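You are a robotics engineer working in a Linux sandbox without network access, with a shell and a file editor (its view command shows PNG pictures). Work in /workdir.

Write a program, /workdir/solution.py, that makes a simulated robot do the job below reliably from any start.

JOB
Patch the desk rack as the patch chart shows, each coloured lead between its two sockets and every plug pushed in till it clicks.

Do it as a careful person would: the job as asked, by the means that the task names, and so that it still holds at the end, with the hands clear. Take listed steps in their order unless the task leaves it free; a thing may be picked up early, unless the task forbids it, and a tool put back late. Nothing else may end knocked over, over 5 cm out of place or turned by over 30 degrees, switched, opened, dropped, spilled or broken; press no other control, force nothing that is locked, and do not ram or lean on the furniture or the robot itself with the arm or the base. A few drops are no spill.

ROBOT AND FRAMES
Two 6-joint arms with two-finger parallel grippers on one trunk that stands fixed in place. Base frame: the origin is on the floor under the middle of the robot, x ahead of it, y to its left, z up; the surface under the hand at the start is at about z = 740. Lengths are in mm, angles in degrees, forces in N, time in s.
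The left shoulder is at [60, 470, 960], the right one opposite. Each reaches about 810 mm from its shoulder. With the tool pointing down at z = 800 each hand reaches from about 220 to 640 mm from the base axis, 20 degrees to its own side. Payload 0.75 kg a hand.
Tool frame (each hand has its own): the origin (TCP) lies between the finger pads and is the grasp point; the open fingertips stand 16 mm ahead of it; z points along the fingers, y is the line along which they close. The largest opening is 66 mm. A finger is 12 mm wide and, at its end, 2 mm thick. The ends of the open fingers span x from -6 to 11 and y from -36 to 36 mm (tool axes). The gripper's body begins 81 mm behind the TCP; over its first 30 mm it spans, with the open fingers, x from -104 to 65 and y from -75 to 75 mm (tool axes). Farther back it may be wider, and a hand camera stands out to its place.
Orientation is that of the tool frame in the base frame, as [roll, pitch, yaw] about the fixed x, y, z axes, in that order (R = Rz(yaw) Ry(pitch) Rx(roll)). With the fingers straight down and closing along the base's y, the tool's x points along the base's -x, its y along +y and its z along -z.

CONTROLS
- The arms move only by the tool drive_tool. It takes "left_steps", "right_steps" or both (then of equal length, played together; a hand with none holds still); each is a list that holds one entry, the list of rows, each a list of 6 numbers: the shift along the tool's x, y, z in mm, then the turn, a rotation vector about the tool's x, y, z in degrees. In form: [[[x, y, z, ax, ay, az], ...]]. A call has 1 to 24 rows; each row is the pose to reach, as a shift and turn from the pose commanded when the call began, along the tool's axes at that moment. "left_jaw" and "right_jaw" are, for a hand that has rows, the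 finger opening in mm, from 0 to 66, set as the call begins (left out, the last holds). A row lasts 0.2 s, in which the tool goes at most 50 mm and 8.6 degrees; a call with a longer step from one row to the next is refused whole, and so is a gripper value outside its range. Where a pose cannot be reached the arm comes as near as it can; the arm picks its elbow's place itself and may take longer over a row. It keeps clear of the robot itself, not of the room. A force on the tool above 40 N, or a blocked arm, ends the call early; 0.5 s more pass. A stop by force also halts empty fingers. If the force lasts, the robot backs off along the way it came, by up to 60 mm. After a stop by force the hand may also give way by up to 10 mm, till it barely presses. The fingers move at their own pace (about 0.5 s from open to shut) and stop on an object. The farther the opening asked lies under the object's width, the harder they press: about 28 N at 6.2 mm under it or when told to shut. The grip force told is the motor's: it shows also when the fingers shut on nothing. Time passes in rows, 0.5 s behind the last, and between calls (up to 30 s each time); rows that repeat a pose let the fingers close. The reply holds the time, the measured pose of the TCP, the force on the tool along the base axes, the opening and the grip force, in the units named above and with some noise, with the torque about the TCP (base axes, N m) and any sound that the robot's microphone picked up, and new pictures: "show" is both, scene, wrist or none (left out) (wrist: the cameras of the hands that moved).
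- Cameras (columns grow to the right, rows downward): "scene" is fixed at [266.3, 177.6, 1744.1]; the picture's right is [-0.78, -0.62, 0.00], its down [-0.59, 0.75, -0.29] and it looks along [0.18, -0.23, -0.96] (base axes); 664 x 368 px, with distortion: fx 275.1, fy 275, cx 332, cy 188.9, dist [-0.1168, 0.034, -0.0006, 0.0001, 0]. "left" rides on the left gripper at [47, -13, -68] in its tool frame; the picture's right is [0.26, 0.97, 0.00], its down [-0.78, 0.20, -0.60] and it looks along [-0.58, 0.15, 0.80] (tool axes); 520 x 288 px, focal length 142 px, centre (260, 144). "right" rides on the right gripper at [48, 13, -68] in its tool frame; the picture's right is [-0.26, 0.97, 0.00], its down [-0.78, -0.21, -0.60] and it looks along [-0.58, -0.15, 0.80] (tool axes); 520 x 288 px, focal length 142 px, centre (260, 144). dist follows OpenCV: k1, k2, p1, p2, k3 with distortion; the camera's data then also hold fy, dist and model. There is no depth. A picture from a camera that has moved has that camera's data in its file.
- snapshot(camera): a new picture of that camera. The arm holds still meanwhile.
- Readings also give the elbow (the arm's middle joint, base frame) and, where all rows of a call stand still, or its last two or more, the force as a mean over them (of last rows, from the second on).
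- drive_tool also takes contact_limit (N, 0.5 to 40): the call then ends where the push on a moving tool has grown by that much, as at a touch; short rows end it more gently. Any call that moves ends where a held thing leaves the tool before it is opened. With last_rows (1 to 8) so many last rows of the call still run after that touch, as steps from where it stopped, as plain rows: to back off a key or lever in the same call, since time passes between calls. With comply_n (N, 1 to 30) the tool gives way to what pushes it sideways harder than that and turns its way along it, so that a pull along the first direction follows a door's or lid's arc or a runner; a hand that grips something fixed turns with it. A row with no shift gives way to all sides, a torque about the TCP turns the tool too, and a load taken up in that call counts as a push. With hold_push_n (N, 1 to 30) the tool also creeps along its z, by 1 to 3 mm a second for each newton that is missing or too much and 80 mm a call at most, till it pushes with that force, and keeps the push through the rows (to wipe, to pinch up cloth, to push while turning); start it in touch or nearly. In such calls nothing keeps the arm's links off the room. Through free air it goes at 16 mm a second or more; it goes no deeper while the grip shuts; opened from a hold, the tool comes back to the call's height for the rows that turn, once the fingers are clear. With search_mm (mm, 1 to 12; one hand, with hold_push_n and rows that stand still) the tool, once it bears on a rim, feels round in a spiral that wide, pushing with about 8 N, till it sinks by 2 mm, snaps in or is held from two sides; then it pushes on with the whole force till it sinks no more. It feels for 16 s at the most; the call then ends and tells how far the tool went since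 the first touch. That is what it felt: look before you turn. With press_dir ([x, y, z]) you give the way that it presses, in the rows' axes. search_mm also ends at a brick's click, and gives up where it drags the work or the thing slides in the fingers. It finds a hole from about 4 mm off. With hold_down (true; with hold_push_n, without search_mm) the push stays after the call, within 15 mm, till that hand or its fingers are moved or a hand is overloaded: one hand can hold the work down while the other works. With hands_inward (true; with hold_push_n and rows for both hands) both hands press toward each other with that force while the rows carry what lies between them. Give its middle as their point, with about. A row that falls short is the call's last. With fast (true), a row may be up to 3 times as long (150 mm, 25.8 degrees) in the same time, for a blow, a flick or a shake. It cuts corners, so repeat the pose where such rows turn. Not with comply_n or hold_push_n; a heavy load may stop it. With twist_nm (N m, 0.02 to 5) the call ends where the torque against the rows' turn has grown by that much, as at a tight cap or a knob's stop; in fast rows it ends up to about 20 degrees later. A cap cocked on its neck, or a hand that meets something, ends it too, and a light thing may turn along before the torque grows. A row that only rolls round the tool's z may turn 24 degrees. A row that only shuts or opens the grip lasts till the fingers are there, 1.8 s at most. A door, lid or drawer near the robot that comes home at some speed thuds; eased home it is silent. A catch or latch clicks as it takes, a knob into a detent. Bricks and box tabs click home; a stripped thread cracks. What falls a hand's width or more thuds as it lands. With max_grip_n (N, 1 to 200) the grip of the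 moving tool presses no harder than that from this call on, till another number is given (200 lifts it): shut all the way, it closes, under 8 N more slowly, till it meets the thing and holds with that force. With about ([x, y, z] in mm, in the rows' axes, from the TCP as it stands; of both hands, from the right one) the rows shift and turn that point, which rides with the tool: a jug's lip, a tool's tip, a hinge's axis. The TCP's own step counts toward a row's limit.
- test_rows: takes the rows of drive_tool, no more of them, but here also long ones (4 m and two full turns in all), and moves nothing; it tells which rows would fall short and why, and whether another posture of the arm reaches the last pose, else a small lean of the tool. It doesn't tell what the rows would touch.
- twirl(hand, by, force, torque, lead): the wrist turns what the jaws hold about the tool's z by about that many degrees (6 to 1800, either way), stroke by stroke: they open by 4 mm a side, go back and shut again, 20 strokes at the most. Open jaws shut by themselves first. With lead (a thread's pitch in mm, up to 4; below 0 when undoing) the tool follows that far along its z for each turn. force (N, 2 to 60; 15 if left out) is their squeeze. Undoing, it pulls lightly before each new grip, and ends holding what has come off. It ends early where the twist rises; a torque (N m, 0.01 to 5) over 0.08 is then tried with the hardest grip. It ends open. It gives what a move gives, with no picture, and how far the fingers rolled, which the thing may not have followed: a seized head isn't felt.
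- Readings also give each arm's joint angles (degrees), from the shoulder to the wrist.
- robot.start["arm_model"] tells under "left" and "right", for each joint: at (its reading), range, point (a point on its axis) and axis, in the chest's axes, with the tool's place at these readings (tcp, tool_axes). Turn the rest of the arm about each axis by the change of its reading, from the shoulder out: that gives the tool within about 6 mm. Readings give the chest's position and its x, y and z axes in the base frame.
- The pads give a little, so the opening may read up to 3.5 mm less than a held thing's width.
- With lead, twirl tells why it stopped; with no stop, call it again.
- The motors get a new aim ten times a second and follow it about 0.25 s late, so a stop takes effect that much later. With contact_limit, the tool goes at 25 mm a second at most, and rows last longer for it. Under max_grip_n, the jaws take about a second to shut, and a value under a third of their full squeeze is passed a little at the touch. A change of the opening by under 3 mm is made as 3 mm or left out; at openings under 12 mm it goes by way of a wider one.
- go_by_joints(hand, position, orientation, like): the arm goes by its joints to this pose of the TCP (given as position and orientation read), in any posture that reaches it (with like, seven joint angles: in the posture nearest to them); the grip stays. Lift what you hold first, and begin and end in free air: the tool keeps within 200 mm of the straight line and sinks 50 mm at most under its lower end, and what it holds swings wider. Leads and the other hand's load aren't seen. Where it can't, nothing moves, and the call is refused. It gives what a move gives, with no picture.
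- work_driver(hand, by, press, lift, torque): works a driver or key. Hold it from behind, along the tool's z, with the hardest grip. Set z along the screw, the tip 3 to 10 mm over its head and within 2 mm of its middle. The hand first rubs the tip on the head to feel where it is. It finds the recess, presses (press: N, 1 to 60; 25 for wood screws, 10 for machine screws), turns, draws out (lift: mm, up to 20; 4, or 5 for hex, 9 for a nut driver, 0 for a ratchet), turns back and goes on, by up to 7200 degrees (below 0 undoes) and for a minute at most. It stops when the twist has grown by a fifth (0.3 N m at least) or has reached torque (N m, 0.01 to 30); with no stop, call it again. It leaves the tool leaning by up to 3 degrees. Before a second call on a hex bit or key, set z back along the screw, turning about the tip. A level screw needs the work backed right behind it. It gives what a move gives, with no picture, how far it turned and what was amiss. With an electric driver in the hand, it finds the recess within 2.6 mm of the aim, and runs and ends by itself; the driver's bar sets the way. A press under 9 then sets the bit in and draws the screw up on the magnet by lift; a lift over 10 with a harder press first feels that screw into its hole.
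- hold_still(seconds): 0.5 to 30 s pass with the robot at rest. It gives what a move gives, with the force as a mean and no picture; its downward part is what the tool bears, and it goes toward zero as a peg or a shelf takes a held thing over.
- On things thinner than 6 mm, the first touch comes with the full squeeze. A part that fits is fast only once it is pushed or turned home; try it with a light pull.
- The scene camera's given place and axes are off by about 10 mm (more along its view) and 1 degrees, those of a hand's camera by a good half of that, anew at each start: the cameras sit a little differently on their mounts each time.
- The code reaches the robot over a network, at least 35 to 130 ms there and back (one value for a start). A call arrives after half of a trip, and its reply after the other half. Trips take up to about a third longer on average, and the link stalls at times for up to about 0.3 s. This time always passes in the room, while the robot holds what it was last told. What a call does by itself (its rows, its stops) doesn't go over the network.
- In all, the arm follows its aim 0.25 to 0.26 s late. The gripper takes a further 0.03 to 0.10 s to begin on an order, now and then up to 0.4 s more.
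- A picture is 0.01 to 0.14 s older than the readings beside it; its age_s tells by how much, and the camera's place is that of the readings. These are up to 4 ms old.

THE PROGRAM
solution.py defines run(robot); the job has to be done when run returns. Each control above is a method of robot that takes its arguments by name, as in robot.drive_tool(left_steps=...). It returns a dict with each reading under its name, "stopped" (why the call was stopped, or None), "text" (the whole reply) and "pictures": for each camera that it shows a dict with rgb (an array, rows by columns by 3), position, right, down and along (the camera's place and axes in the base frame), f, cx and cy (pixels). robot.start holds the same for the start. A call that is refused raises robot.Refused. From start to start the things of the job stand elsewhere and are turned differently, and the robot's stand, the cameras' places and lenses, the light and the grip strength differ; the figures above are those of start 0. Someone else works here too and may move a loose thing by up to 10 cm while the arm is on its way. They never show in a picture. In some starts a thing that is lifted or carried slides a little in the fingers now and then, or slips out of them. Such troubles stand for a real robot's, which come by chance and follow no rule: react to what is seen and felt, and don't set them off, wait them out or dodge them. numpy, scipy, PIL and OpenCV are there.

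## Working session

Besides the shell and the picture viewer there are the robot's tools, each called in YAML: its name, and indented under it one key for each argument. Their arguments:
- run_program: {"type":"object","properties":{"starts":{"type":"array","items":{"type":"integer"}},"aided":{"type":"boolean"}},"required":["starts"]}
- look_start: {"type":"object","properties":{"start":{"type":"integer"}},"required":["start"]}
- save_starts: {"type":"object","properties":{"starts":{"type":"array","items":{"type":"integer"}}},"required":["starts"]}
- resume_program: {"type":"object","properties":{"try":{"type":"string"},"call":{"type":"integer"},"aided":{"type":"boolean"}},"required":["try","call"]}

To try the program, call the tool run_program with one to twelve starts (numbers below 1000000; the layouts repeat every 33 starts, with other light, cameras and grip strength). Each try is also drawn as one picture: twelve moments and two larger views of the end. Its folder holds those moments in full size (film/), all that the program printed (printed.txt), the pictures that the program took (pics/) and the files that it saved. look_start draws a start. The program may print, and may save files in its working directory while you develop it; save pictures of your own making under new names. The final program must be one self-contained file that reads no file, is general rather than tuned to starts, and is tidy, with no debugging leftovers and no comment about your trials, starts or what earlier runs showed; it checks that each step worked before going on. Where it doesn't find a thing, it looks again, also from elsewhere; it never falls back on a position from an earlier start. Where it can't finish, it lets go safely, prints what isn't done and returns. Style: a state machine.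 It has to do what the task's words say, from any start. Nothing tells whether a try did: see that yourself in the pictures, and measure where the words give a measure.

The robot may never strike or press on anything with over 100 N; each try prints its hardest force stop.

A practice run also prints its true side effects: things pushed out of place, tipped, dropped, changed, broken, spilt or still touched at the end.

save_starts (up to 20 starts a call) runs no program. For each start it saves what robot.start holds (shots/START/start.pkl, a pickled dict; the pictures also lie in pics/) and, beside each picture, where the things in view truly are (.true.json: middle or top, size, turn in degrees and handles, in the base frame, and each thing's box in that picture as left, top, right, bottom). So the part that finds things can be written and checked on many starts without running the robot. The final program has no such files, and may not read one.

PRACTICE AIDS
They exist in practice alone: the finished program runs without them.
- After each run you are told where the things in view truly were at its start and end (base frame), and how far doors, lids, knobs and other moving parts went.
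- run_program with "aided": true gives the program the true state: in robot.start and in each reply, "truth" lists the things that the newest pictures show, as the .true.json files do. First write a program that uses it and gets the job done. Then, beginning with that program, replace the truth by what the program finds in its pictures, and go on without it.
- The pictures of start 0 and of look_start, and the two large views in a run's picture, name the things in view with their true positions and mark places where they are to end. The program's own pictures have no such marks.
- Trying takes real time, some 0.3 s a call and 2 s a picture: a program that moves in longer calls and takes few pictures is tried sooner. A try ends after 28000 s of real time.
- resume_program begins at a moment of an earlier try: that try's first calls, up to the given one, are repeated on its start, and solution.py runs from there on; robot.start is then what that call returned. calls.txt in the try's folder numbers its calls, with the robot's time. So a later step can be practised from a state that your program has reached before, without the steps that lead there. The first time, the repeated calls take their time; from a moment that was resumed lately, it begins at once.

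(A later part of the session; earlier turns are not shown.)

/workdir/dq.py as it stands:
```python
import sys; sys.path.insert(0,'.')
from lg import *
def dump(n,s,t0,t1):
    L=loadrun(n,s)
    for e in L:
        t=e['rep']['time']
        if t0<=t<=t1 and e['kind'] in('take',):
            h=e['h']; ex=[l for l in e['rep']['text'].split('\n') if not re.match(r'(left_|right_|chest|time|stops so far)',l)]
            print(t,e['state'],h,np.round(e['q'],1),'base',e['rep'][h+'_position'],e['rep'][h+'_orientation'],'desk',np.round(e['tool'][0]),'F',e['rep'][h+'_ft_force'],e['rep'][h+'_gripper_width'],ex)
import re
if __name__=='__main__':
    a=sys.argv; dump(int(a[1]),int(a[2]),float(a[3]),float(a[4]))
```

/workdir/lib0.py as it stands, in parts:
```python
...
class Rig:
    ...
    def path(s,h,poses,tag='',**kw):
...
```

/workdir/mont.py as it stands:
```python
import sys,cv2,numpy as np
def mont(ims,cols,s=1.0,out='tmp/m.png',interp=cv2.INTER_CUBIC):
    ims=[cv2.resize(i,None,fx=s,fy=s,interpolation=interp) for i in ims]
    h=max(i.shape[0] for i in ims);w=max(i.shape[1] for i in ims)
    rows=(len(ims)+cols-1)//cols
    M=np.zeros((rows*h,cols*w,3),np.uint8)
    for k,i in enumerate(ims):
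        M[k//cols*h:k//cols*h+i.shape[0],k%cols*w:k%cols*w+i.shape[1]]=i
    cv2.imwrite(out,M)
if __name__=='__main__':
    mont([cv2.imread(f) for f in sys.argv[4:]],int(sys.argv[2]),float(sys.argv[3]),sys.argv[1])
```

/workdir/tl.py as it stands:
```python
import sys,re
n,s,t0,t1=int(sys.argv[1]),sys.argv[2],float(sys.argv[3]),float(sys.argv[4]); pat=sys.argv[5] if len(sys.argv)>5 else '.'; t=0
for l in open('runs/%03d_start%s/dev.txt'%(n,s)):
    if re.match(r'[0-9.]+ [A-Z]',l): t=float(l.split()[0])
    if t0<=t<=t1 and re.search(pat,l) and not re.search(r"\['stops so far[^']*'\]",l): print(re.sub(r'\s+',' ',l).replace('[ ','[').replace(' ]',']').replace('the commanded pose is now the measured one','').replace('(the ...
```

View /workdir/tmp/m.png

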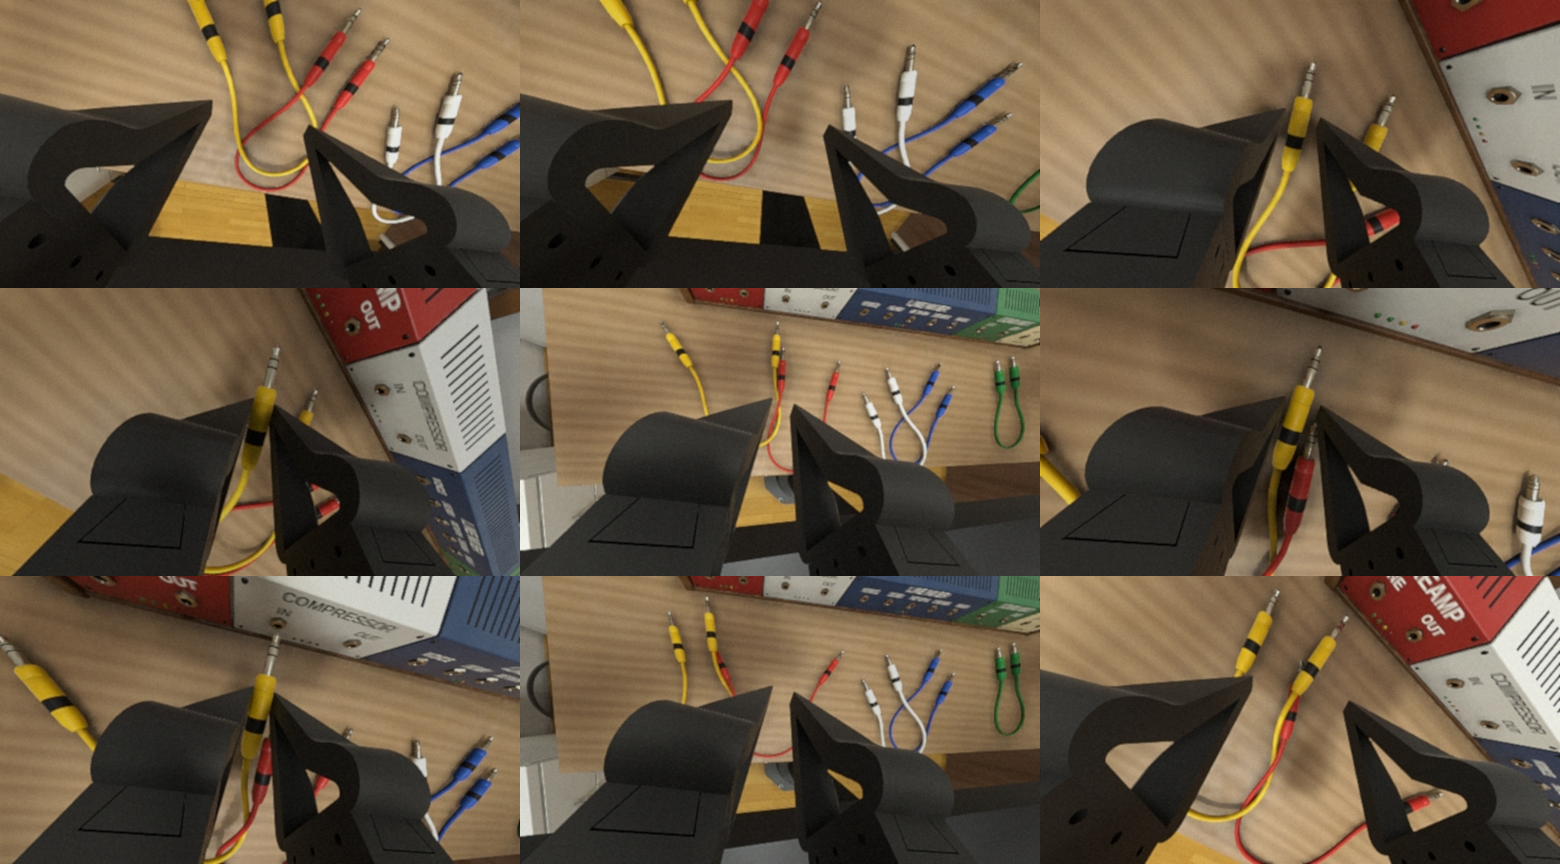

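```bash
cd /workdir && python tl.py 20 44 100 190 | cut -c1-180 | head -30;  python tl.py 20 44 335 385 | cut -c1-180 | head -14; python tl.py 20 44 935 1070 'GRASP|see|FAIL' | cut -c1-180 | head -30; grep -E 'look|mount' runs/020_start44/dev.txt | head -14
```

```text
122.8 SURVEY 
 loose [33, 34] r(-71,64,-11) r(-62,115,-11) y(-32,331,-23) y(-51,284,-22) b(-92,-103,60) b(-235,-83,90) w(-66,-54,-10) w(-56,-3,-10) g(-57,-272,-2) g(-44,-221,-3) 
 plan [] 21.9 y353~416 y305~366 r126>2 r75>1 y305>3 y353>4 w7>6 g-271~-365 g-218>11 b-151>9 b-138>5 w-45>10 g-271>7 
128.4 APPROACH left yellow->3 cost 0.71 obs 0.00 behind 42 spot 416 at [-31.56 331.35] yaw -23 
 see 35 (44, 0.34) yellow like 0.94 77 tip [-30.7 331.41 7.37] ax [-21.35 3.28] inhand [7.24 -4.87 81.33] [-1.04 27.3] w 65.9 
 see 35 (44, 0.34) yellow like 0.62 52 tip [-137.14 373.78 3.95] ax [157.81 0.35] inhand [-93.09 -3.11 25.94] [0.63 -148.99] w 65.9 
146.1 GRASP left yellow->3 cost 0.75 obs 0.00 behind 42 spot 416 at [-30.7 331.41] yaw -21 
 see 36 (44, 0.5) yellow like 0.75 64 tip [-30.58 331.32 5.78] ax [-22.11 0.01] inhand [27.68 -3.58 48.69] [0.02 30.37] w 24.2 
 see 36 (44, 0.5) yellow like 0.53 35 tip [-137.04 373.5 -0.3] ax [158.04 -2.49] inhand [-74.2 -3.39 -3.92] [-0.18 -152.1] w 24.2 
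 see 37 (20, 0.52) yellow like 0.98 83 tip [-30.68 330.99 5.84] ax [-22.16 0.11] inhand [36.11 1.33 35.63] [0.22 30.22] w 24.2 
 see 38 (21, 0.54) yellow like 0.98 82 tip [-30.69 330.8 5.97] ax [-22.1 -0.] inhand [35.42 0.48 35.43] [-0.13 30.36] w 24.2 
 FAIL the fingers don't get down round it 
160.1 WITHDRAW 
163.6 SURVEY 
 loose [39, 40] r(-72,63,-12) r(-63,114,-12) y(-31,333,-21) y(-51,286,-22) b(-94,-103,61) b(-234,-83,89) w(-66,-52,-10) w(-56,-3,-10) g(-44,-222,-4) g(-57,-274,-3) 
 plan [] 21.6 y353~416 y307~366 r126>2 r74>1 y307>3 y353>4 w7>6 g-271~-365 g-218>11 b-151>9 b-138>5 w-42>10 g-271>7 
168.2 APPROACH left yellow->3 cost 1.23 obs 0.02 behind 66 spot 416 at [-31.02 333.47] yaw -21 
 see 41 (49, 0.41) yellow like 0.94 79 tip [-30.27 331.11 5.38] ax [-21.63 2.7] inhand [29.9 -3.5 95.93] [1.27 27.65] w 65.5 
 see 41 (49, 0.41) yellow like 0.67 55 tip [-136.53 374.44 7.25] ax [157.41 3.4] inhand [-68.1 -6.25 36.26] [-1.47 -146.17] w 65.5 
182.8 GRASP left yellow->3 cost 1.67 obs 0.62 behind 57 spot 416 at [-30.27 331.11] yaw -22 
 see 42 (15, 0.49) yellow like 0.75 66 tip [-30.56 331.05 6.03] ax [-21.74 0.82] inhand [45.35 -2.3 55.93] [0.15 28.83] w 24.2 
 see 42 (15, 0.49) yellow like 0.54 30 tip [-136.73 373.67 5.39] ax [157.69 1.6] inhand [-54.36 -2.72 -0.15] [-0.4 -148.69] w 24.2 
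 see 43 (9, 0.28) yellow like 0.98 80 tip [-30.3 330.73 5.73] ax [-22.04 0.33] inhand [49.96 0.42 43.96] [0.4 30.07] w 23.8 
 see 44 (9, 0.32) yellow like 0.97 80 tip [-30.27 330.91 5.53] ax [-22.16 0.34] inhand [49.02 0.54 43.33] [0.18 29.96] w 23.8 
 FAIL the fingers don't get down round it 
344.6 WITHDRAW 
348.0 SURVEY 
 loose [67, 68] r(-72,64,-12) r(-63,114,-13) y(-57,360,-16) y(-51,285,-22) b(-93,-103,61) b(-234,-83,89) w(-66,-51,-10) w(-56,-3,-11) g(-45,-223,-4) g(-57,-272,-1) 
 plan [] 22.5 y375~416 y305~366 r126>2 r75>1 y305>3 y375>4 w7>6 g-271~-365 g-218>11 b-151>9 b-138>5 w-42>10 g-271>7 
352.3 APPROACH left yellow->3 cost 2.21 obs 1.59 behind 42 spot 416 at [-56.7 359.66] yaw -16 
 see 69 (53, 0.42) yellow like 0.93 77 tip [-56.01 359.8 6.95] ax [-14.84 2.92] inhand [10.09 -8.29 82.53] [-0.67 27.38] w 65.9 
 see 69 (53, 0.42) yellow like 0.58 54 tip [-166.56 389.42 2.62] ax [164.74 -0.81] inhand [-90.88 -7.09 28.51] [0.5 -150.47] w 65.9 
366.9 GRASP left yellow->3 cost 2.26 obs 1.62 behind 42 spot 416 at [-56.01 359.8] yaw -15 
 see 70 (19, 0.51) yellow like 0.75 65 tip [-55.84 359.29 5.42] ax [-15.64 -0.32] inhand [31.73 -1.77 46.97] [0.43 30.14] w 23.8 
 see 70 (19, 0.51) yellow like 0.52 39 tip [-166.07 389.15 0.13] ax [164.73 -3.21] inhand [-70.01 -2.4 -5.17] [-0.49 -153.42] w 23.8 
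 see 71 (7, 0.41) yellow like 0.98 82 tip [-55.51 359.23 6.18] ax [-15.41 0.18] inhand [36.97 -0.21 35.94] [-0.4 30.02] w 23.8 
 see 72 (8, 0.24) yellow like 0.98 81 tip [-55.3 359.52 6.27] ax [-15.28 0.15] inhand [36.26 -0.69 35.65] [-0.32 30.19] w 23.8 
382.2 LIFT 
 way_up [0 0 0] bite 1.9 
 see 169 (26, 0.22) green like 0.93 73 tip [21.58 -49.44 33.19] ax [0.78 -0.7] inhand [42.56 -2.61 57.26] [-0.86 31.25] w 24.2 
 see 169 (26, 0.22) green like 0.92 70 tip [21.48 -49.22 31.82] ax [0.96 -1.75] inhand [41.77 -2.85 58.39] [-1.05 32.29] w 24.2 
 see 172 (36, 0.41) yellow like 0.97 77 tip [-28.58 368.74 7.91] ax [2.63 3.99] inhand [10.95 5.51 79.62] [-0.69 25.96] w 65.9 
 see 172 (36, 0.41) yellow like 0.70 46 tip [-143.31 364.08 1.97] ax [-177.99 0.46] inhand [-91.54 6.05 27.5] [-0.43 -149.69] w 65.9 
961.3 GRASP left yellow->3 cost 1.11 obs 0.28 behind 42 spot None at [-28.58 368.74] yaw 3 
 see 173 (20, 0.36) yellow like 0.98 83 tip [-28.47 368.53 6.38] ax [2.59 1.01] inhand [34.02 0.59 46.66] [-0.15 28.71] w 23.8 
 see 173 (20, 0.36) yellow like 0.68 44 tip [-143.02 363.47 4.47] ax [-177.51 1.05] inhand [-66.52 0.76 -8.49] [-0.2 -149.26] w 23.8 
 see 174 (16, 0.33) yellow like 0.97 83 tip [-28.43 367.95 5.97] ax [2.41 0.58] inhand [35.48 -1.29 35.98] [-0.09 30.1] w 23.8 
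 see 175 (15, 0.33) yellow like 0.98 83 tip [-28.39 367.89 5.92] ax [2.32 0.6] inhand [35.55 -1.85 35.47] [-0.06 29.8] w 23.8 
 FAIL the fingers don't get down round it 
 see 178 (25, 0.41) yellow like 0.97 82 tip [-34.27 423.99 6.6] ax [5.24 2.33] inhand [16.16 7.74 79.76] [1.16 26.71] w 65.9 
 see 178 (25, 0.41) yellow like 0.71 53 tip [-148.12 412.92 -2.88] ax [-174.23 -3.16] inhand [-88.4 6.62 32.4] [-0.54 -154.05] w 65.9 
987.8 GRASP left yellow->3 cost 1.14 obs 0.00 behind 42 spot None at [-34.27 423.99] yaw 5 
 see 179 (16, 0.42) yellow like 0.98 83 tip [-34.08 423.82 6.32] ax [5.13 1.] inhand [31.55 -0.06 47.52] [0.07 28.97] w 24.2 
 see 179 (16, 0.42) yellow like 0.67 47 tip [-147.99 413.71 0.09] ax [-175. -2.68] inhand [-70.63 0.18 -4.23] [0. -152.71] w 24.2 
 see 180 (15, 0.4) yellow like 0.98 83 tip [-34.36 423.9 6.14] ax [5.05 0.47] inhand [35.22 -0.33 35.23] [0.42 30.06] w 24.6 
 see 181 (14, 0.38) yellow like 0.97 83 tip [-34.4 423.86 6.23] ax [4.87 0.59] inhand [34.34 -1.31 34.85] [0. 30.08] w 24.2 
 FAIL the fingers don't get down round it 
 see 184 (24, 0.41) yellow like 0.97 83 tip [-33.67 423.87 5.51] ax [5.09 1.95] inhand [35.27 5.01 93.36] [-1.83 28.13] w 65.5 
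 see 184 (24, 0.41) yellow like 0.72 46 tip [-147.64 413.51 4.18] ax [-174.69 2.1] inhand [-64.37 8.57 37.19] [1.56 -147.83] w 65.5 
1014.1 GRASP left yellow->4 cost 1.76 obs 0.04 behind 66 spot None at [-33.67 423.87] yaw 5 
 see 185 (12, 0.42) yellow like 0.97 83 tip [-34.17 424.48 5.61] ax [5.25 1.18] inhand [49.55 -0.19 61.04] [-0.4 29.14] w 24.2 
 see 185 (12, 0.42) yellow like 0.73 46 tip [-147.83 414.1 2.14] ax [-174.82 -0.42] inhand [-50.72 0.67 6.41] [0.24 -150.11] w 24.2 
 see 186 (0, 0.0) yellow like 0.97 81 tip [-33.92 423.74 5.54] ax [5.23 0.47] inhand [55.74 -2.38 48.55] [-0.21 30.13] w 24.2 
 see 187 (0, 0.0) yellow like 0.97 81 tip [-34.15 424.01 5.65] ax [5.42 0.33] inhand [55.43 -1.82 48.12] [-0.01 30.13] w 24.2 
 FAIL the fingers don't get down round it 
 see 190 (36, 0.44) yellow like 0.97 82 tip [-28.2 368.64 6.31] ax [2.54 1.66] inhand [24.29 5.5 89.64] [-0.15 28.65] w 65.5 
 see 190 (36, 0.44) yellow like 0.69 48 tip [-142.45 363.72 2.67] ax [-177.61 0.39] inhand [-76.28 5.7 35.08] [-0.24 -149.33] w 65.5 
1040.6 GRASP left yellow->4 cost 3.16 obs 1.93 behind 57 spot None at [-28.2 368.64] yaw 3 
 see 191 (13, 0.27) yellow like 0.97 79 tip [-28.24 368.14 5.66] ax [2.56 0.76] inhand [42.26 -0.08 56.62] [-0.4 29.54] w 23.8 
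  mount 0.94
  look 1 left True (21, 0.26)
  mount 0.97
  look 2 right True (32, 0.34)
  look 3 left False (28, 0.15)
  look 4 left False (32, 0.13)
  look 5 left False (26, 0.13)
  look 6 left False (28, 0.14)
  look 7 left False (30, 0.14)
  look 8 left True (43, 0.22)
  mount 1.00
  look 9 left True (51, 0.26)
  mount 0.99
  look 10 right True (51, 0.27)
```

```bash
cd /workdir && python tl.py 20 25 860 1125 '^[0-9]|FAIL|INTERR|plan|loose|!|see|settle' | cut -c1-180 | head -70;  python tl.py 20 25 200 260 'plan' | cut -c1-200
```

```text
863.2 ENTER 
 see 141 (32, 0.5) green like 0.96 57 tip [-24.69 -309.47 32.59] ax [0.24 -0.79] inhand [37.01 -0.3 31.37] [-0.04 30.23] w 12.7 
 see 142 (45, 0.49) green like 0.96 58 tip [-13.14 -308.93 34.63] ax [0.02 0.05] inhand [36.95 -0.29 31.49] [-0.03 30.51] w 12.7 
 see 143 (44, 0.47) green like 0.96 58 tip [-8.78 -310.2 33.21] ax [-0.09 -0.12] inhand [36.96 -0.29 31.46] [-0.09 30.56] w 12.7 
 settle 0.18 [0.31 -0.17 -0.01] q [31.35 30.56 110.86 -55.48 17.75 -98.06] 
871.4 PUSH tip [6.53 -0.13 -0.15] F [-0.2 1.8 -2.6] roll 0 
 ! 877.5 ['heard: snap'] 
877.5 RELEASE 
 see 144 (32, 0.27) green like 0.93 72 tip [21.53 -309.78 33.93] ax [0.26 -0.37] inhand [38.43 0.5 60.74] [0.46 30.9] w 23.6 
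 see 144 (32, 0.27) green like 0.92 72 tip [21.54 -309.79 34.12] ax [0.26 -0.19] inhand [38.54 0.5 60.59] [0.46 30.72] w 23.6 
882.4 WITHDRAW 
884.6 SURVEY 
 loose [145, 146] g(-23,-385,-11) w(-18,-71,-10) 
 plan [] 5.2 w-61>10 g-375>7 
888.7 APPROACH right white->10 cost 0.00 obs 0.00 behind 42 spot None at [-17.85 -70.7] yaw -10 
 see 147 (31, 0.29) white like 0.85 80 tip [-19.18 -72.4 6.17] ax [-9.67 -1.27] inhand [10.14 1.41 79.99] [-0.16 31.13] w 66.0 
 see 147 (31, 0.29) white like 0.70 58 tip [-131.16 -52.76 1.97] ax [169.86 -4.34] inhand [-90.54 1.18 27.02] [-0.32 -154.48] w 66.0 
895.9 GRASP right white->10 cost 0.00 obs 0.00 behind 42 spot None at [-19.18 -72.4] yaw -10 
 see 148 (16, 0.25) white like 0.90 82 tip [-19.67 -71.08 6.25] ax [-9.26 -1.47] inhand [30.25 0.65 47.35] [-0.16 31.64] w 23.6 
 see 148 (16, 0.25) white like 0.73 57 tip [-131.89 -52.28 5.12] ax [170.21 -2.64] inhand [-68.69 0.46 -8.85] [-0.38 -152.48] w 23.6 
 see 149 (13, 0.3) white like 0.90 82 tip [-19.95 -70.36 6.65] ax [-9.27 -1.23] inhand [39.68 1.5 33.45] [0.06 31.35] w 23.6 
905.1 LIFT 
 see 150 (30, 0.28) white like 0.87 68 tip [-19.78 -74.06 49.01] ax [-9.15 -0.35] inhand [39.83 -0.51 32.99] [-0.56 31.2] w 12.7 
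908.4 CARRY 
913.1 ENTER 
 see 151 (35, 0.35) white like 0.40 28 tip [-22.67 -230.17 32.88] ax [-0.26 -5.95] inhand [34.33 -0.42 42.03] [0.04 37.99] w 15.8 
 see 151 (35, 0.35) white like 0.46 28 tip [-25.52 -232.64 27.43] ax [-4.36 -18.01] inhand [29.1 2.3 45.06] [4.44 50.23] w 15.8 
913.1 BACK_OUT tip [-19.66 13.93 9.6] F [0.8 6.7 2.] roll 0 
 FAIL it doesn't go in 
918.6 LAY_DOWN 
928.6 WITHDRAW 
931.8 SURVEY 
 loose [152, 153] g(-24,-384,-9) w(-13,-81,-9) 
 plan [] 5.3 w-72>10 g-375>7 
937.1 APPROACH right white->10 cost 0.00 obs 0.00 behind 42 spot None at [-13.01 -80.84] yaw -9 
 see 154 (30, 0.3) white like 0.86 82 tip [-14.26 -84.2 8.87] ax [-10.34 1.15] inhand [14.66 3.57 75.74] [1.85 28.54] w 66.0 
 see 154 (30, 0.3) white like 0.67 51 tip [-126.56 -63.64 2.67] ax [169.76 -3.33] inhand [-87.54 -0.22 24.62] [-1.76 -153.65] w 66.0 
943.6 GRASP right white->10 cost 0.00 obs 0.00 behind 42 spot None at [-14.26 -84.2] yaw -10 
 see 155 (23, 0.3) white like 0.89 82 tip [-14.76 -83.76 8.9] ax [-10.07 0.81] inhand [31.64 0.18 45.04] [-0.17 29.74] w 23.9 
 see 155 (23, 0.3) white like 0.67 50 tip [-126.85 -63.34 4.11] ax [169.48 -3.64] inhand [-68.91 0.02 -8.74] [-0.28 -153.09] w 23.9 
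 see 156 (14, 0.29) white like 0.89 83 tip [-14.79 -83.45 9.3] ax [-10.07 1.07] inhand [39.37 -0.2 30.98] [-0.03 28.98] w 23.9 
953.0 LIFT 
 see 157 (32, 0.28) white like 0.87 65 tip [-20.78 -85.88 57.25] ax [-10.11 1.81] inhand [39.3 -0.15 31.05] [-0.09 28.98] w 12.4 
956.3 CARRY 
960.8 ENTER 
 see 158 (29, 0.3) white like 0.44 19 tip [-20.28 -233.16 33.94] ax [-1.2 -5.07] inhand [35.91 0.06 40.9] [0.95 35.09] w 15.2 
 see 158 (29, 0.3) white like 0.57 28 tip [-26.66 -235.39 28.04] ax [-2.15 -27.98] inhand [27.48 2.54 42.76] [2.5 59.22] w 15.2 
960.8 BACK_OUT tip [-23.51 9.06 -5.81] F [2.5 9.3 2.7] roll 0 
 FAIL it doesn't go in 
966.5 LAY_DOWN 
966.5 PUT_BACK 
976.6 WITHDRAW 
979.2 SURVEY 
 loose [159, 160] g(-24,-383,-10) w(-75,-58,-160) 
 plan [] 26.9 w-40>10 g-374>7 
 FAIL there is no room for the hand 
984.6 SURVEY 
 loose [161, 162] g(-23,-383,-9) w(-72,-57,-159) 
 plan [] 27.5 w-38>10 g-374>7 
 FAIL there is no room for the hand 
990.3 SURVEY 
 loose [163, 164] g(-23,-384,-9) w(-72,-57,-160) 
 plan [] 27.4 w-38>10 g-375>7 
 FAIL there is no room for the hand 
996.4 SURVEY 
 loose [165, 166] g(-24,-385,-10) w(-75,-57,-162) 
 plan [] 26.8 w-40>10 g-375>7 
 FAIL there is no room for the hand 
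1002.6 SURVEY 
 loose [167, 168] g(-24,-385,-11) w(-74,-59,-160) 
 plan [ry=3] -11.1 w51>6 b-159>9 b-214>5 g-310~-365 g-268>11 w-54>10 y299~365 r180>1 y299~416 y253~366 r137>2 y253>3 y299>4 g-310>7 
```

```bash
cd /workdir && python dq.py 19 44 0 1 2>/dev/null | head -2; cat > pv.py <<'E'
"""pv.py RUN START n,n,.. cols : the program's own pictures by their number of looks"""
import sys,glob,os,cv2
from mont import mont
d='runs/%03d_start%s/pics/'%(int(sys.argv[1]),sys.argv[2])
fs=sorted(f for f in glob.glob(d+'*.png') if not os.path.basename(f).startswith('000') and 'scene' not in f)
off=int(sys.argv[5]) if len(sys.argv)>5 else 2
ims=[]
for n in eval('['+sys.argv[3]+']'):
    f=fs[n-1-off]; im=cv2.imread(f); cv2.putText(im,'%d %s'%(n,os.path.basename(f)),(4,14),0,.5,(255,255,255),1); ims.append(im)
mont(ims,int(sys.argv[4]))
E
python pv.py 20 25 "149,150,151,152,153,154,157,158,159,160,161,162" 3
```

```text
(no output)
```

View /workdir/tmp/m.png

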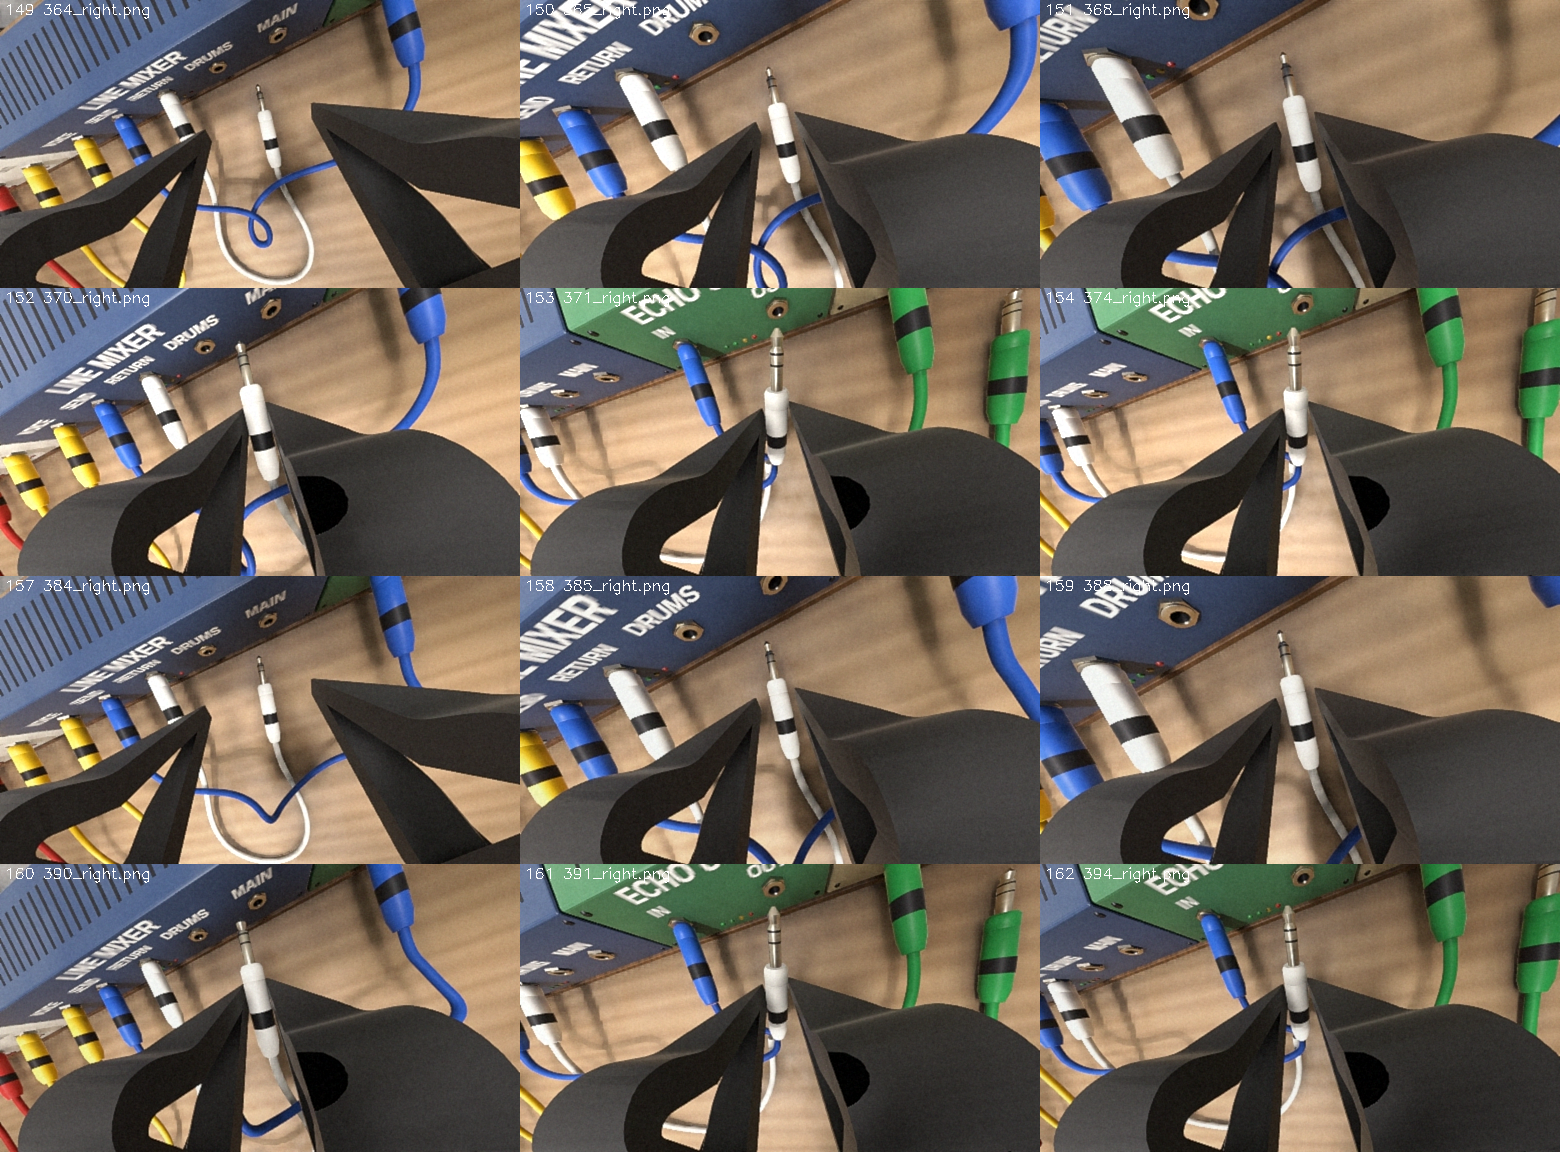

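```bash
cd /workdir && for d in runs/019_* runs/020_*; do echo -n "$(basename $d) "; awk '/GRASP/{h=$3} /bite/{v=$NF; n[h]++; s[h]+=v; if(!(h in m)||v<m[h])m[h]=v} /get down/{f[h]++} END{for(h in n) printf "%s mean %.1f min %.1f fails %d   ", h, s[h]/n[h], m[h], f[h]; print ""}' $d/dev.txt; done; awk '/GRASP/{h=$3; p=$0} /bite/{print substr(p,1,110), $NF}' runs/020_start44/dev.txt; cat src/d_fingers.py src/h_errors.py
```

```text
019_start0 left mean 4.8 min 3.4 fails 0   right mean 5.9 min 4.3 fails 0   
019_start13 left mean 5.1 min 4.1 fails 0   right mean 6.0 min 4.1 fails 0   
019_start14 left mean 4.8 min 4.0 fails 0   right mean 4.5 min 1.6 fails 0   
019_start19 left mean 5.0 min 4.1 fails 0   right mean 6.7 min 5.8 fails 1   
019_start23 left mean 4.7 min 3.1 fails 0   right mean 5.7 min 4.5 fails 0   
019_start25 left mean 4.2 min 2.7 fails 0   right mean 6.1 min 3.7 fails 0   
019_start26 left mean 5.0 min 3.6 fails 0   right mean 6.3 min 5.6 fails 0   
019_start28 left mean 4.2 min 2.7 fails 0   right mean 6.0 min 3.0 fails 0   
019_start29 left mean 4.7 min 3.1 fails 0   right mean 5.5 min 4.0 fails 0   
019_start31 left mean 4.2 min 3.4 fails 0   right mean 5.7 min 4.3 fails 0   
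019_start5 left mean 5.2 min 3.2 fails 0   right mean 5.2 min 3.7 fails 0   
019_start7 left mean 5.1 min 4.2 fails 0   right mean 6.2 min 6.0 fails 0   
020_start19 left mean 5.1 min 3.8 fails 0   right mean 6.3 min 5.8 fails 0   
020_start25 left mean 4.7 min 3.3 fails 0   right mean 6.6 min 5.2 fails 0   
020_start35 left mean 4.7 min 3.7 fails 0   right mean 5.4 min 4.1 fails 0   
020_start36 left mean 5.6 min 5.2 fails 0   right mean 5.8 min 4.3 fails 0   
020_start42 left mean 4.9 min 3.2 fails 0   right mean 5.5 min 4.4 fails 0   
020_start43 left mean 4.8 min 3.6 fails 0   right mean 6.2 min 5.9 fails 0   
020_start44 left mean 2.9 min 1.9 fails 14   right mean 5.7 min 3.9 fails 0   
020_start45 left mean 4.9 min 3.9 fails 0   right mean 4.6 min 1.7 fails 0   
020_start49 left mean 5.1 min 4.8 fails 0   
020_start50 left mean 5.8 min 4.3 fails 0   right mean 5.6 min 4.3 fails 0   
020_start51 left mean 5.4 min 5.1 fails 0   right mean 5.3 min 3.6 fails 0   
020_start53 left mean 5.3 min 4.1 fails 0   right mean 5.4 min 3.7 fails 0   
366.9 GRASP left yellow->3 cost 2.26 obs 1.62 behind 42 spot 416 at [-56.01 359.8 ] yaw -15 1.9
416.8 GRASP left yellow->3 cost 1.59 obs 0.00 behind 42 spot 366 at [-50.56 284.63] yaw -20 2.3
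460.9 GRASP left red->2 cost 0.02 obs 0.00 behind 42 spot None at [-62.1  115.36] yaw -10 3.8
515.9 GRASP left red->1 cost 1.30 obs 0.00 behind 42 spot None at [-79.67  49.56] yaw -48 2.4
575.5 GRASP left white->6 cost 0.00 obs 0.00 behind 42 spot None at [-57.31  -2.24] yaw -11 4.1
628.1 GRASP right green->7 cost 0.30 obs 0.00 behind 42 spot -365 at [ -57.22 -273.77] yaw -3 6.1
669.9 GRASP right green->11 cost 0.25 obs 0.00 behind 42 spot None at [ -39.33 -211.36] yaw 8 6.0
723.4 GRASP right blue->5 cost 0.42 obs 0.00 behind 42 spot None at [-235.48  -92.66] yaw 89 6.1
802.4 GRASP right blue->9 cost 0.00 obs 0.00 behind 42 spot None at [ -62.9 -147.4] yaw -41 5.9
855.9 GRASP right white->10 cost 0.00 obs 0.00 behind 42 spot None at [-22.58 -92.16] yaw -19 6.1
908.4 GRASP right green->7 cost 0.51 obs 0.00 behind 42 spot None at [ -20.53 -390.74] yaw -11 3.9


# ---------------------------------------------------------------- the fingers, as the hand's camera sees them

def finger_edges(width):
    """Points on the outline of the two fingertips in the tool frame, with the outline's direction there."""
    points, along, group = [], [], []
    for side in (-1, 1):
        y = side * width / 2
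        for k, (corner, way, stops) in enumerate((
                ((8.5, y, 16), (-1, 0, 0), np.linspace(2, 8, 8)),
                ((-1.2, y, 16), (-0.349, side * 0.093, -1), np.linspace(3, 36, 16)),
                ((8.5, y + side * 1.86, 16), (0.214, side * 0.406, -1), np.linspace(2, 20, 16)))):
            points += [np.array(corner) + t * np.array(way) for t in stops]
            along += [unit(np.array(way, float))] * len(stops)
            group += [3 * (side > 0) + k] * len(stops)
    return np.array(points), np.array(along), np.array(group)


def finger_outline(picture, mount, width):
    """Pixels of the fingertips' outline, the normals that point off the fingers, and the edge each is on."""
    points, along, group = finger_edges(width)
    uv = picture.project(mount, points)
    normal = unit(picture.project(mount, points + along) - uv)[:, ::-1] * [1, -1]
    return uv, normal * np.array([1, 1, -1, -1, -1, 1])[group, None], group


def swarm_pixels(picture, camera, steps, points):
    """Pixels of the points for each of a batch of small moves of the camera."""
    turns = Rotation.from_rotvec(np.radians(steps[:, 3:])).as_matrix() @ camera.R
    return picture.pixel((points - (camera.p + steps[:, :3])[:, None]) @ turns)


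def fit_mount(picture, mount, width):
    """The camera's true pose in the tool frame from a picture of the open fingers, and the share that fits."""
    points = finger_edges(width)[0]
    light = np.log(cv2.GaussianBlur(picture.rgb, (0, 0), 1.0).max(-1) + 10.0)
    light = np.clip(light, np.log(70.0), np.log(130.0))
    spread = np.array([6, 6, 6, 0.6, 0.6, 0.6])
    normal = finger_outline(picture, mount, width)[1]

    def score(steps):
        uv = swarm_pixels(picture, mount, steps, points)
        return sum(sample(light, uv + k * normal) - sample(light, uv - k * normal) for k in (1.5, 4)).mean(1)

    step = best_of_swarm(score, spread, 12)[0]
    for reach in (3, 2, 1.5):
        uv, normal, group = finger_outline(picture, mount.moved(step), width)
        offset, strength = find_edges(picture, uv, normal, reach, group < 0, group, 0.5)
        found, error = uv + offset[:, None] * normal, edge_spread(strength)
        step, _, residual = robust_fit(
            lambda s: ((picture.project(mount.moved(s), points) - found) * normal).sum(1) / error, step, 1.5, spread)
    return mount.moved(step), float(np.mean(np.abs(residual * error) < 0.7))


class Errors:
    """What lies between an arm's readings and where its tool is in the desk frame: a Kalman filter.

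    Its state holds the shoulder's misplacement, each joint's offset, sag and passing error, and the
    hand's misplacement on the wrist."""

    BASE, OFFSET, SAG, PASSING, HAND = slice(0, 6), slice(6, 12), slice(12, 18), slice(18, 24), slice(24, 30)
    PASSING_SPREAD = np.array([0.06, 0.06, 0.1, 0.25, 0.15, 0.15])

    def __init__(self, kinematics, origin, spread):
        self.kinematics = kinematics
        self.origin = np.array(origin, float)
        self.state = np.zeros(30)
        self.cover = np.diag(np.r_[[spread] * 3, 0.2, 0.2, 0.2, 1, 1, 1, 3, 3, 3, 0.01, 0.3, 0.3, 0.3, 0.3, 0.3,
                                   self.PASSING_SPREAD, 1, 1, 1, 0.5, 0.5, 0.5] ** 2)
        self.last = None

    def joints(self, q, state):
        pose, axes, points = self.kinematics.chain(q)
        mass = pose([10, 0, -110])
        lever = np.cross(axes, mass - points)[:, 2] / np.array([1, 400, 300, 100, 100, 100])
        return q + state[self.OFFSET] + state[self.SAG] * lever + state[self.PASSING]

    def base(self, state):
        """The base frame's pose in the desk frame."""
        shoulder = Pose(self.kinematics.shoulder)
        return shoulder.moved(state[self.BASE]).shifted(-self.origin) @ shoulder.inv()

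    def tool(self, q, state=None):
        """The tool's true pose in the desk frame at these readings."""
        state = self.state if state is None else state
        return self.base(state) @ self.kinematics.pose(self.joints(q, state)) @ Pose(0 * Z).moved(state[self.HAND])

    def arrive(self, q):
        """Let the passing errors fade with the way the joints have come."""
        if self.last is not None:
            keep = np.ones(30)
            keep[self.PASSING] = 0.95 * np.exp(-np.linalg.norm(q - self.last) / 60.0)
            self.state *= keep
            self.cover *= np.outer(keep, keep)
            self.cover[self.PASSING, self.PASSING] += np.diag((1 - keep[self.PASSING] ** 2) * self.PASSING_SPREAD ** 2)
        self.last = np.array(q)

    def expect(self, q, mount):
        """The camera's pose, its covariance, and its slope with respect to the state."""
        camera = self.tool(q) @ mount
        slope = np.stack([(self.tool(q, self.state + 0.01 * e) @ mount).minus(camera) * 100 for e in np.eye(30)], 1)
        return camera, slope @ self.cover @ slope.T + np.diag([0.25, 0.25, 0.25, 0.08, 0.08, 0.08]) ** 2, slope

    def learn(self, expected, seen, after):
        """Take in the camera's pose and covariance as they are after looking at the rack."""
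        camera, before, slope = expected
        gain = self.cover @ slope.T @ np.linalg.inv(before)
        self.state = self.state + gain @ seen.minus(camera)
        self.cover = self.cover - gain @ (before - after) @ gain.T
```

```bash
cd /workdir && ls && wc -l src/*.py && ls -d tries/* 2>/dev/null | tail -5; ls runs 2>/dev/null | tail; cat devlog.py
```

```text
ba0.py
ba1.py
ba2.py
ba3.py
build.sh
cam0.py
ch0.py
ch1.py
col0.py
dev.py
devlog.py
dq.py
ek.py
ev.py
ev2.py
exp1.py
exp2.py
exp3.py
exp4.py
exp5.py
f0.py
f1.py
f2.py
f3.py
fe.py
fe2.py
fe3.py
fv.py
gm.py
ih.py
ih2.py
k1.py
k10.py
k2.py
k3.py
k4.py
k5.py
k6.py
k7.py
k8.py
k9.py
lg.py
lib0.py
mont.py
nb.py
nb2.py
nb3.py
od.py
p1.py
p2.py
p3.py
p4.py
pa.sh
pb1.py
pd.py
pics
pv.py
r1.py
r2.py
r3.py
r4.py
r5.py
r6.py
r7.py
r8.py
rc.py
rp.py
runs
rv.py
sb.py
script.py
shots
sm.py
solution.py
src
start0
sv.py
t1.py
t2.py
t3.py
tc.py
tc2.py
tc3.py
tc4.py
tl.py
tmp
ts.py
tv.py
tw.py
v1.py
v2.py
v3.py
v4.py
v5.py
v6.py
v7.py
v8.py
v9.py
xarm.py
z1.py
   102 src/a_geometry.py
   143 src/b_picture.py
   173 src/c_rack.py
    53 src/d_fingers.py
   251 src/e_plug.py
    68 src/f_chart.py
   110 src/g_kinematics.py
    57 src/h_errors.py
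   204 src/i_arm.py
   149 src/j_cables.py
   204 src/j_grips.py
   290 src/k_plan.py
   543 src/m_job.py
  2347 total
020_start35
020_start36
020_start42
020_start43
020_start44
020_start45
020_start49
020_start50
020_start51
020_start53


import pickle, time as _time
LOGS=[]
np.set_printoptions(suppress=True,precision=2,linewidth=200)
def plain(x):
    if isinstance(x,Pose): return (x.p,x.R)
    if isinstance(x,dict): return {a:plain(b) for a,b in x.items()}
    return x
CUR={'state':'','job':None,'arm':None,'looks':0}
def LOG(arm,kind,pics=None,**k):
    rep={a:b for a,b in arm.reply.items() if a!='pictures'}
    LOGS.append(plain(dict(kind=kind,state=CUR['state'],h=arm.hand,q=arm.q.copy(),rep=rep,pics=pics,mount=arm.mount,tool=arm.tool if arm.errors else None,**k)))
def P(*a):
    open('dev.txt','a').write(' '.join(str(x) for x in a)+'\n')
def _wrap(owner,name,after):
    f=getattr(owner,name) if owner else globals()[name]
    def g(*a,**k):
        r=f(*a,**k); after(r,*a,**k); return r
    g.__name__=name
    setattr(owner,name,g) if owner else globals().__setitem__(name,g)
def _take(r,arm,reply):
    if hasattr(arm,'errors'):
        CUR['arm']=arm
        ex=[l for l in reply['text'].split('\n') if not l.startswith(('left','right','chest','time','stops so far'))]
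        if ex: P('    !',reply['time'],ex)
        LOG(arm,'take')
_wrap(Arm,'take',_take)
_wrap(Arm,'glide',lambda r,arm,path,*a,**k:LOG(arm,'glide',target=path[-1],bias=arm.bias,band=arm.band,command=arm.command))
def _look(r,arm,*a):
    CUR['looks']+=1; r.n=CUR['looks']
    LOG(arm,'look',pics=arm.reply['pictures'][arm.hand],camera=r.camera,n=r.n,sees=arm.sees_rack,seated=set(CUR['job'].filled),origin=arm.errors.origin,ekf=arm.errors.state)
    if CUR['state'] in('calibrate',): P('  look',r.n,arm.hand,arm.sees_rack,CUR.get('track'))
_wrap(Arm,'look',_look)
_wrap(None,'track_rack',lambda r,*a:CUR.__setitem__('track',(round(r[2]),round(float(r[3]),2))))
def _rec(r,pic,prior,colour,spread):
    arm=CUR['arm']; p=r[0]; it=arm.tool.inv()@p
    LOG(arm,'plug',plug=p,prior=prior,colour=colour,n=pic.n,like=r.likeness,agree=r.agreeing,spread=spread)
    P('  see',pic.n,CUR['track'],colour,'like %.2f'%r.likeness,r.agreeing,'tip',p.p,'ax',np.array([yaw_of(p),np.degrees(p.R[2,0])]),'inhand',it.p,np.degrees([it.R[1,0],np.arctan2(it.R[2,0],it.R[0,0])]),'w',arm.width)
_wrap(None,'recognise_plug',_rec)
_wrap(Arm,'settle',lambda r,arm,pose,point,*a:P('  settle %.2f'%r,arm.tool(point)-pose(point),'q',arm.q))
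def _press(r,arm,pose,point,force):
    j=CUR['job']; P('  press',force,(arm.tool@j.held).p-SOCKETS[j.socket],'F',arm.force,arm.width,arm.clicked)
_wrap(Arm,'press',_press)
def _first(loose,job):
    LOG(CUR['arm'],'loose',loose=[(c,plain(p)) for c,p in loose],views=[p.n for p in CUR['job'].pictures])
    P('  loose',[p.n for p in CUR['job'].pictures],' '.join('%s(%.0f,%.0f,%.0f)'%(c[0],*p.p[:2],yaw_of(p)) for c,p in loose))
_wrap(Job,'find_all',_first)
#SCRIPT
_wrap(Planner,'first_step',lambda r,pl,ends,w:LOG(CUR['arm'],'plan',ends=[tuple(e._replace(taking=e.taking and [tuple(t) for t in e.taking])) for e in ends],step=r))
def _wind(ends):
    return ' '.join('%s%s=%d'%(a[0],b[0],winding(ends,a,b)) for a,b in combinations(sorted({e.colour for e in ends}),2) if winding(ends,a,b)>1)
_wrap(Planner,'first_step',lambda r,pl,ends,w:P('  plan [%s] %.1f'%(_wind(ends),pl.plan.cost),' '.join('%s%.0f%s'%(ends[k].colour[0],ends[k].y,'>%d'%so if sp is None else '~%.0f'%sp) for k,so,sp in pl.plan.moves)))
_wrap(None,'read_marks',lambda r,p,leads:P('  marks',leads[0][0],leads[1][0],r))
_wrap(None,'covered_length',lambda r,*a:r and P('  COVERED',r))
_wrap(Arm,'hop',lambda r,arm,q:P('  hop',q,arm.q))
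_wrap(None,'way_out',lambda r,*a:P('  way_out',r))
_wrap(None,'cable_grip',lambda r,*a:P('  cable_grip',r and (r.p,yaw_of(r))))
_wrap(None,'free_spot',lambda r,arm,pics,c,plug,held,y,yaw,f:P('  free_spot',y,r and ((r@held).p,round(yaw_of(r@held)))))
def _state(name):
    f=getattr(Job,name)
    def g(self):
        CUR['state']=name; CUR['job']=self; m=self; t=CUR['arm'].reply['time'] if CUR['arm'] else 0
        extra=''
        if name in('approach','grasp','drag'): extra='%s %s->%d cost %.2f obs %.2f behind %d spot %s at %s yaw %.0f'%(m.arm.hand,m.colour,m.socket,m.grip.cost,m.grip.obstruction,m.grip.behind,m.spot if m.spot is None else round(m.spot),m.plug.p[:2],yaw_of(m.plug))
        if name in('push','back_out') and self.held: extra='tip %s F %s roll %d'%((m.arm.tool@self.held).p-SOCKETS[m.socket],m.arm.force,self.roll)
        P(t,name.upper(),extra)
        try: return f(self)
        except Interrupted as e: P('  INTERRUPTED',e); raise
    g.__name__=name; setattr(Job,name,g)
for _n in 'find_rack read_chart survey approach grasp lay_down withdraw carry enter back_out push release recover inspect regrip finish study_leads calibrate clear_view lift drag put_back'.split():
    if hasattr(Job,_n): _state(_n)
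_wrap(Job,'setback',lambda r,self,why,state:P('  FAIL',why))
_wrap(None,'read_dots',lambda r,p:P('  dots',p.n,''.join('RYBWG-'[k] if v>0.9 else 'rybwg_'[k] if v>0 else '?' for k,v in zip(r.argmax(1),r.max(1)))))
_wrap(None,'find_chart',lambda r,p:P('  chart',r[0].minus(p.camera),'%.2f'%r[1]))
_wrap(None,'fit_mount',lambda r,*a:P('  mount %.2f'%r[1]))
_wrap(None,'way_up',lambda r,tool,held,f:P('  way_up',r,'bite %.1f'%bite(held)))
_run=run
def print(*a):
    if a[0].startswith(('All','Not')): __import__('builtins').print(a[0][:150])
def run(robot):
    t=_time.process_time()
    if 'IDS' in globals(): CUR['start']=IDS[min(IDS,key=lambda k:np.linalg.norm(np.array(k)-robot.start['right_position']))]
    try: _run(robot)
    finally:
        P('cpu',_time.process_time()-t); pickle.dump(LOGS,open('log.pkl','wb'))
```

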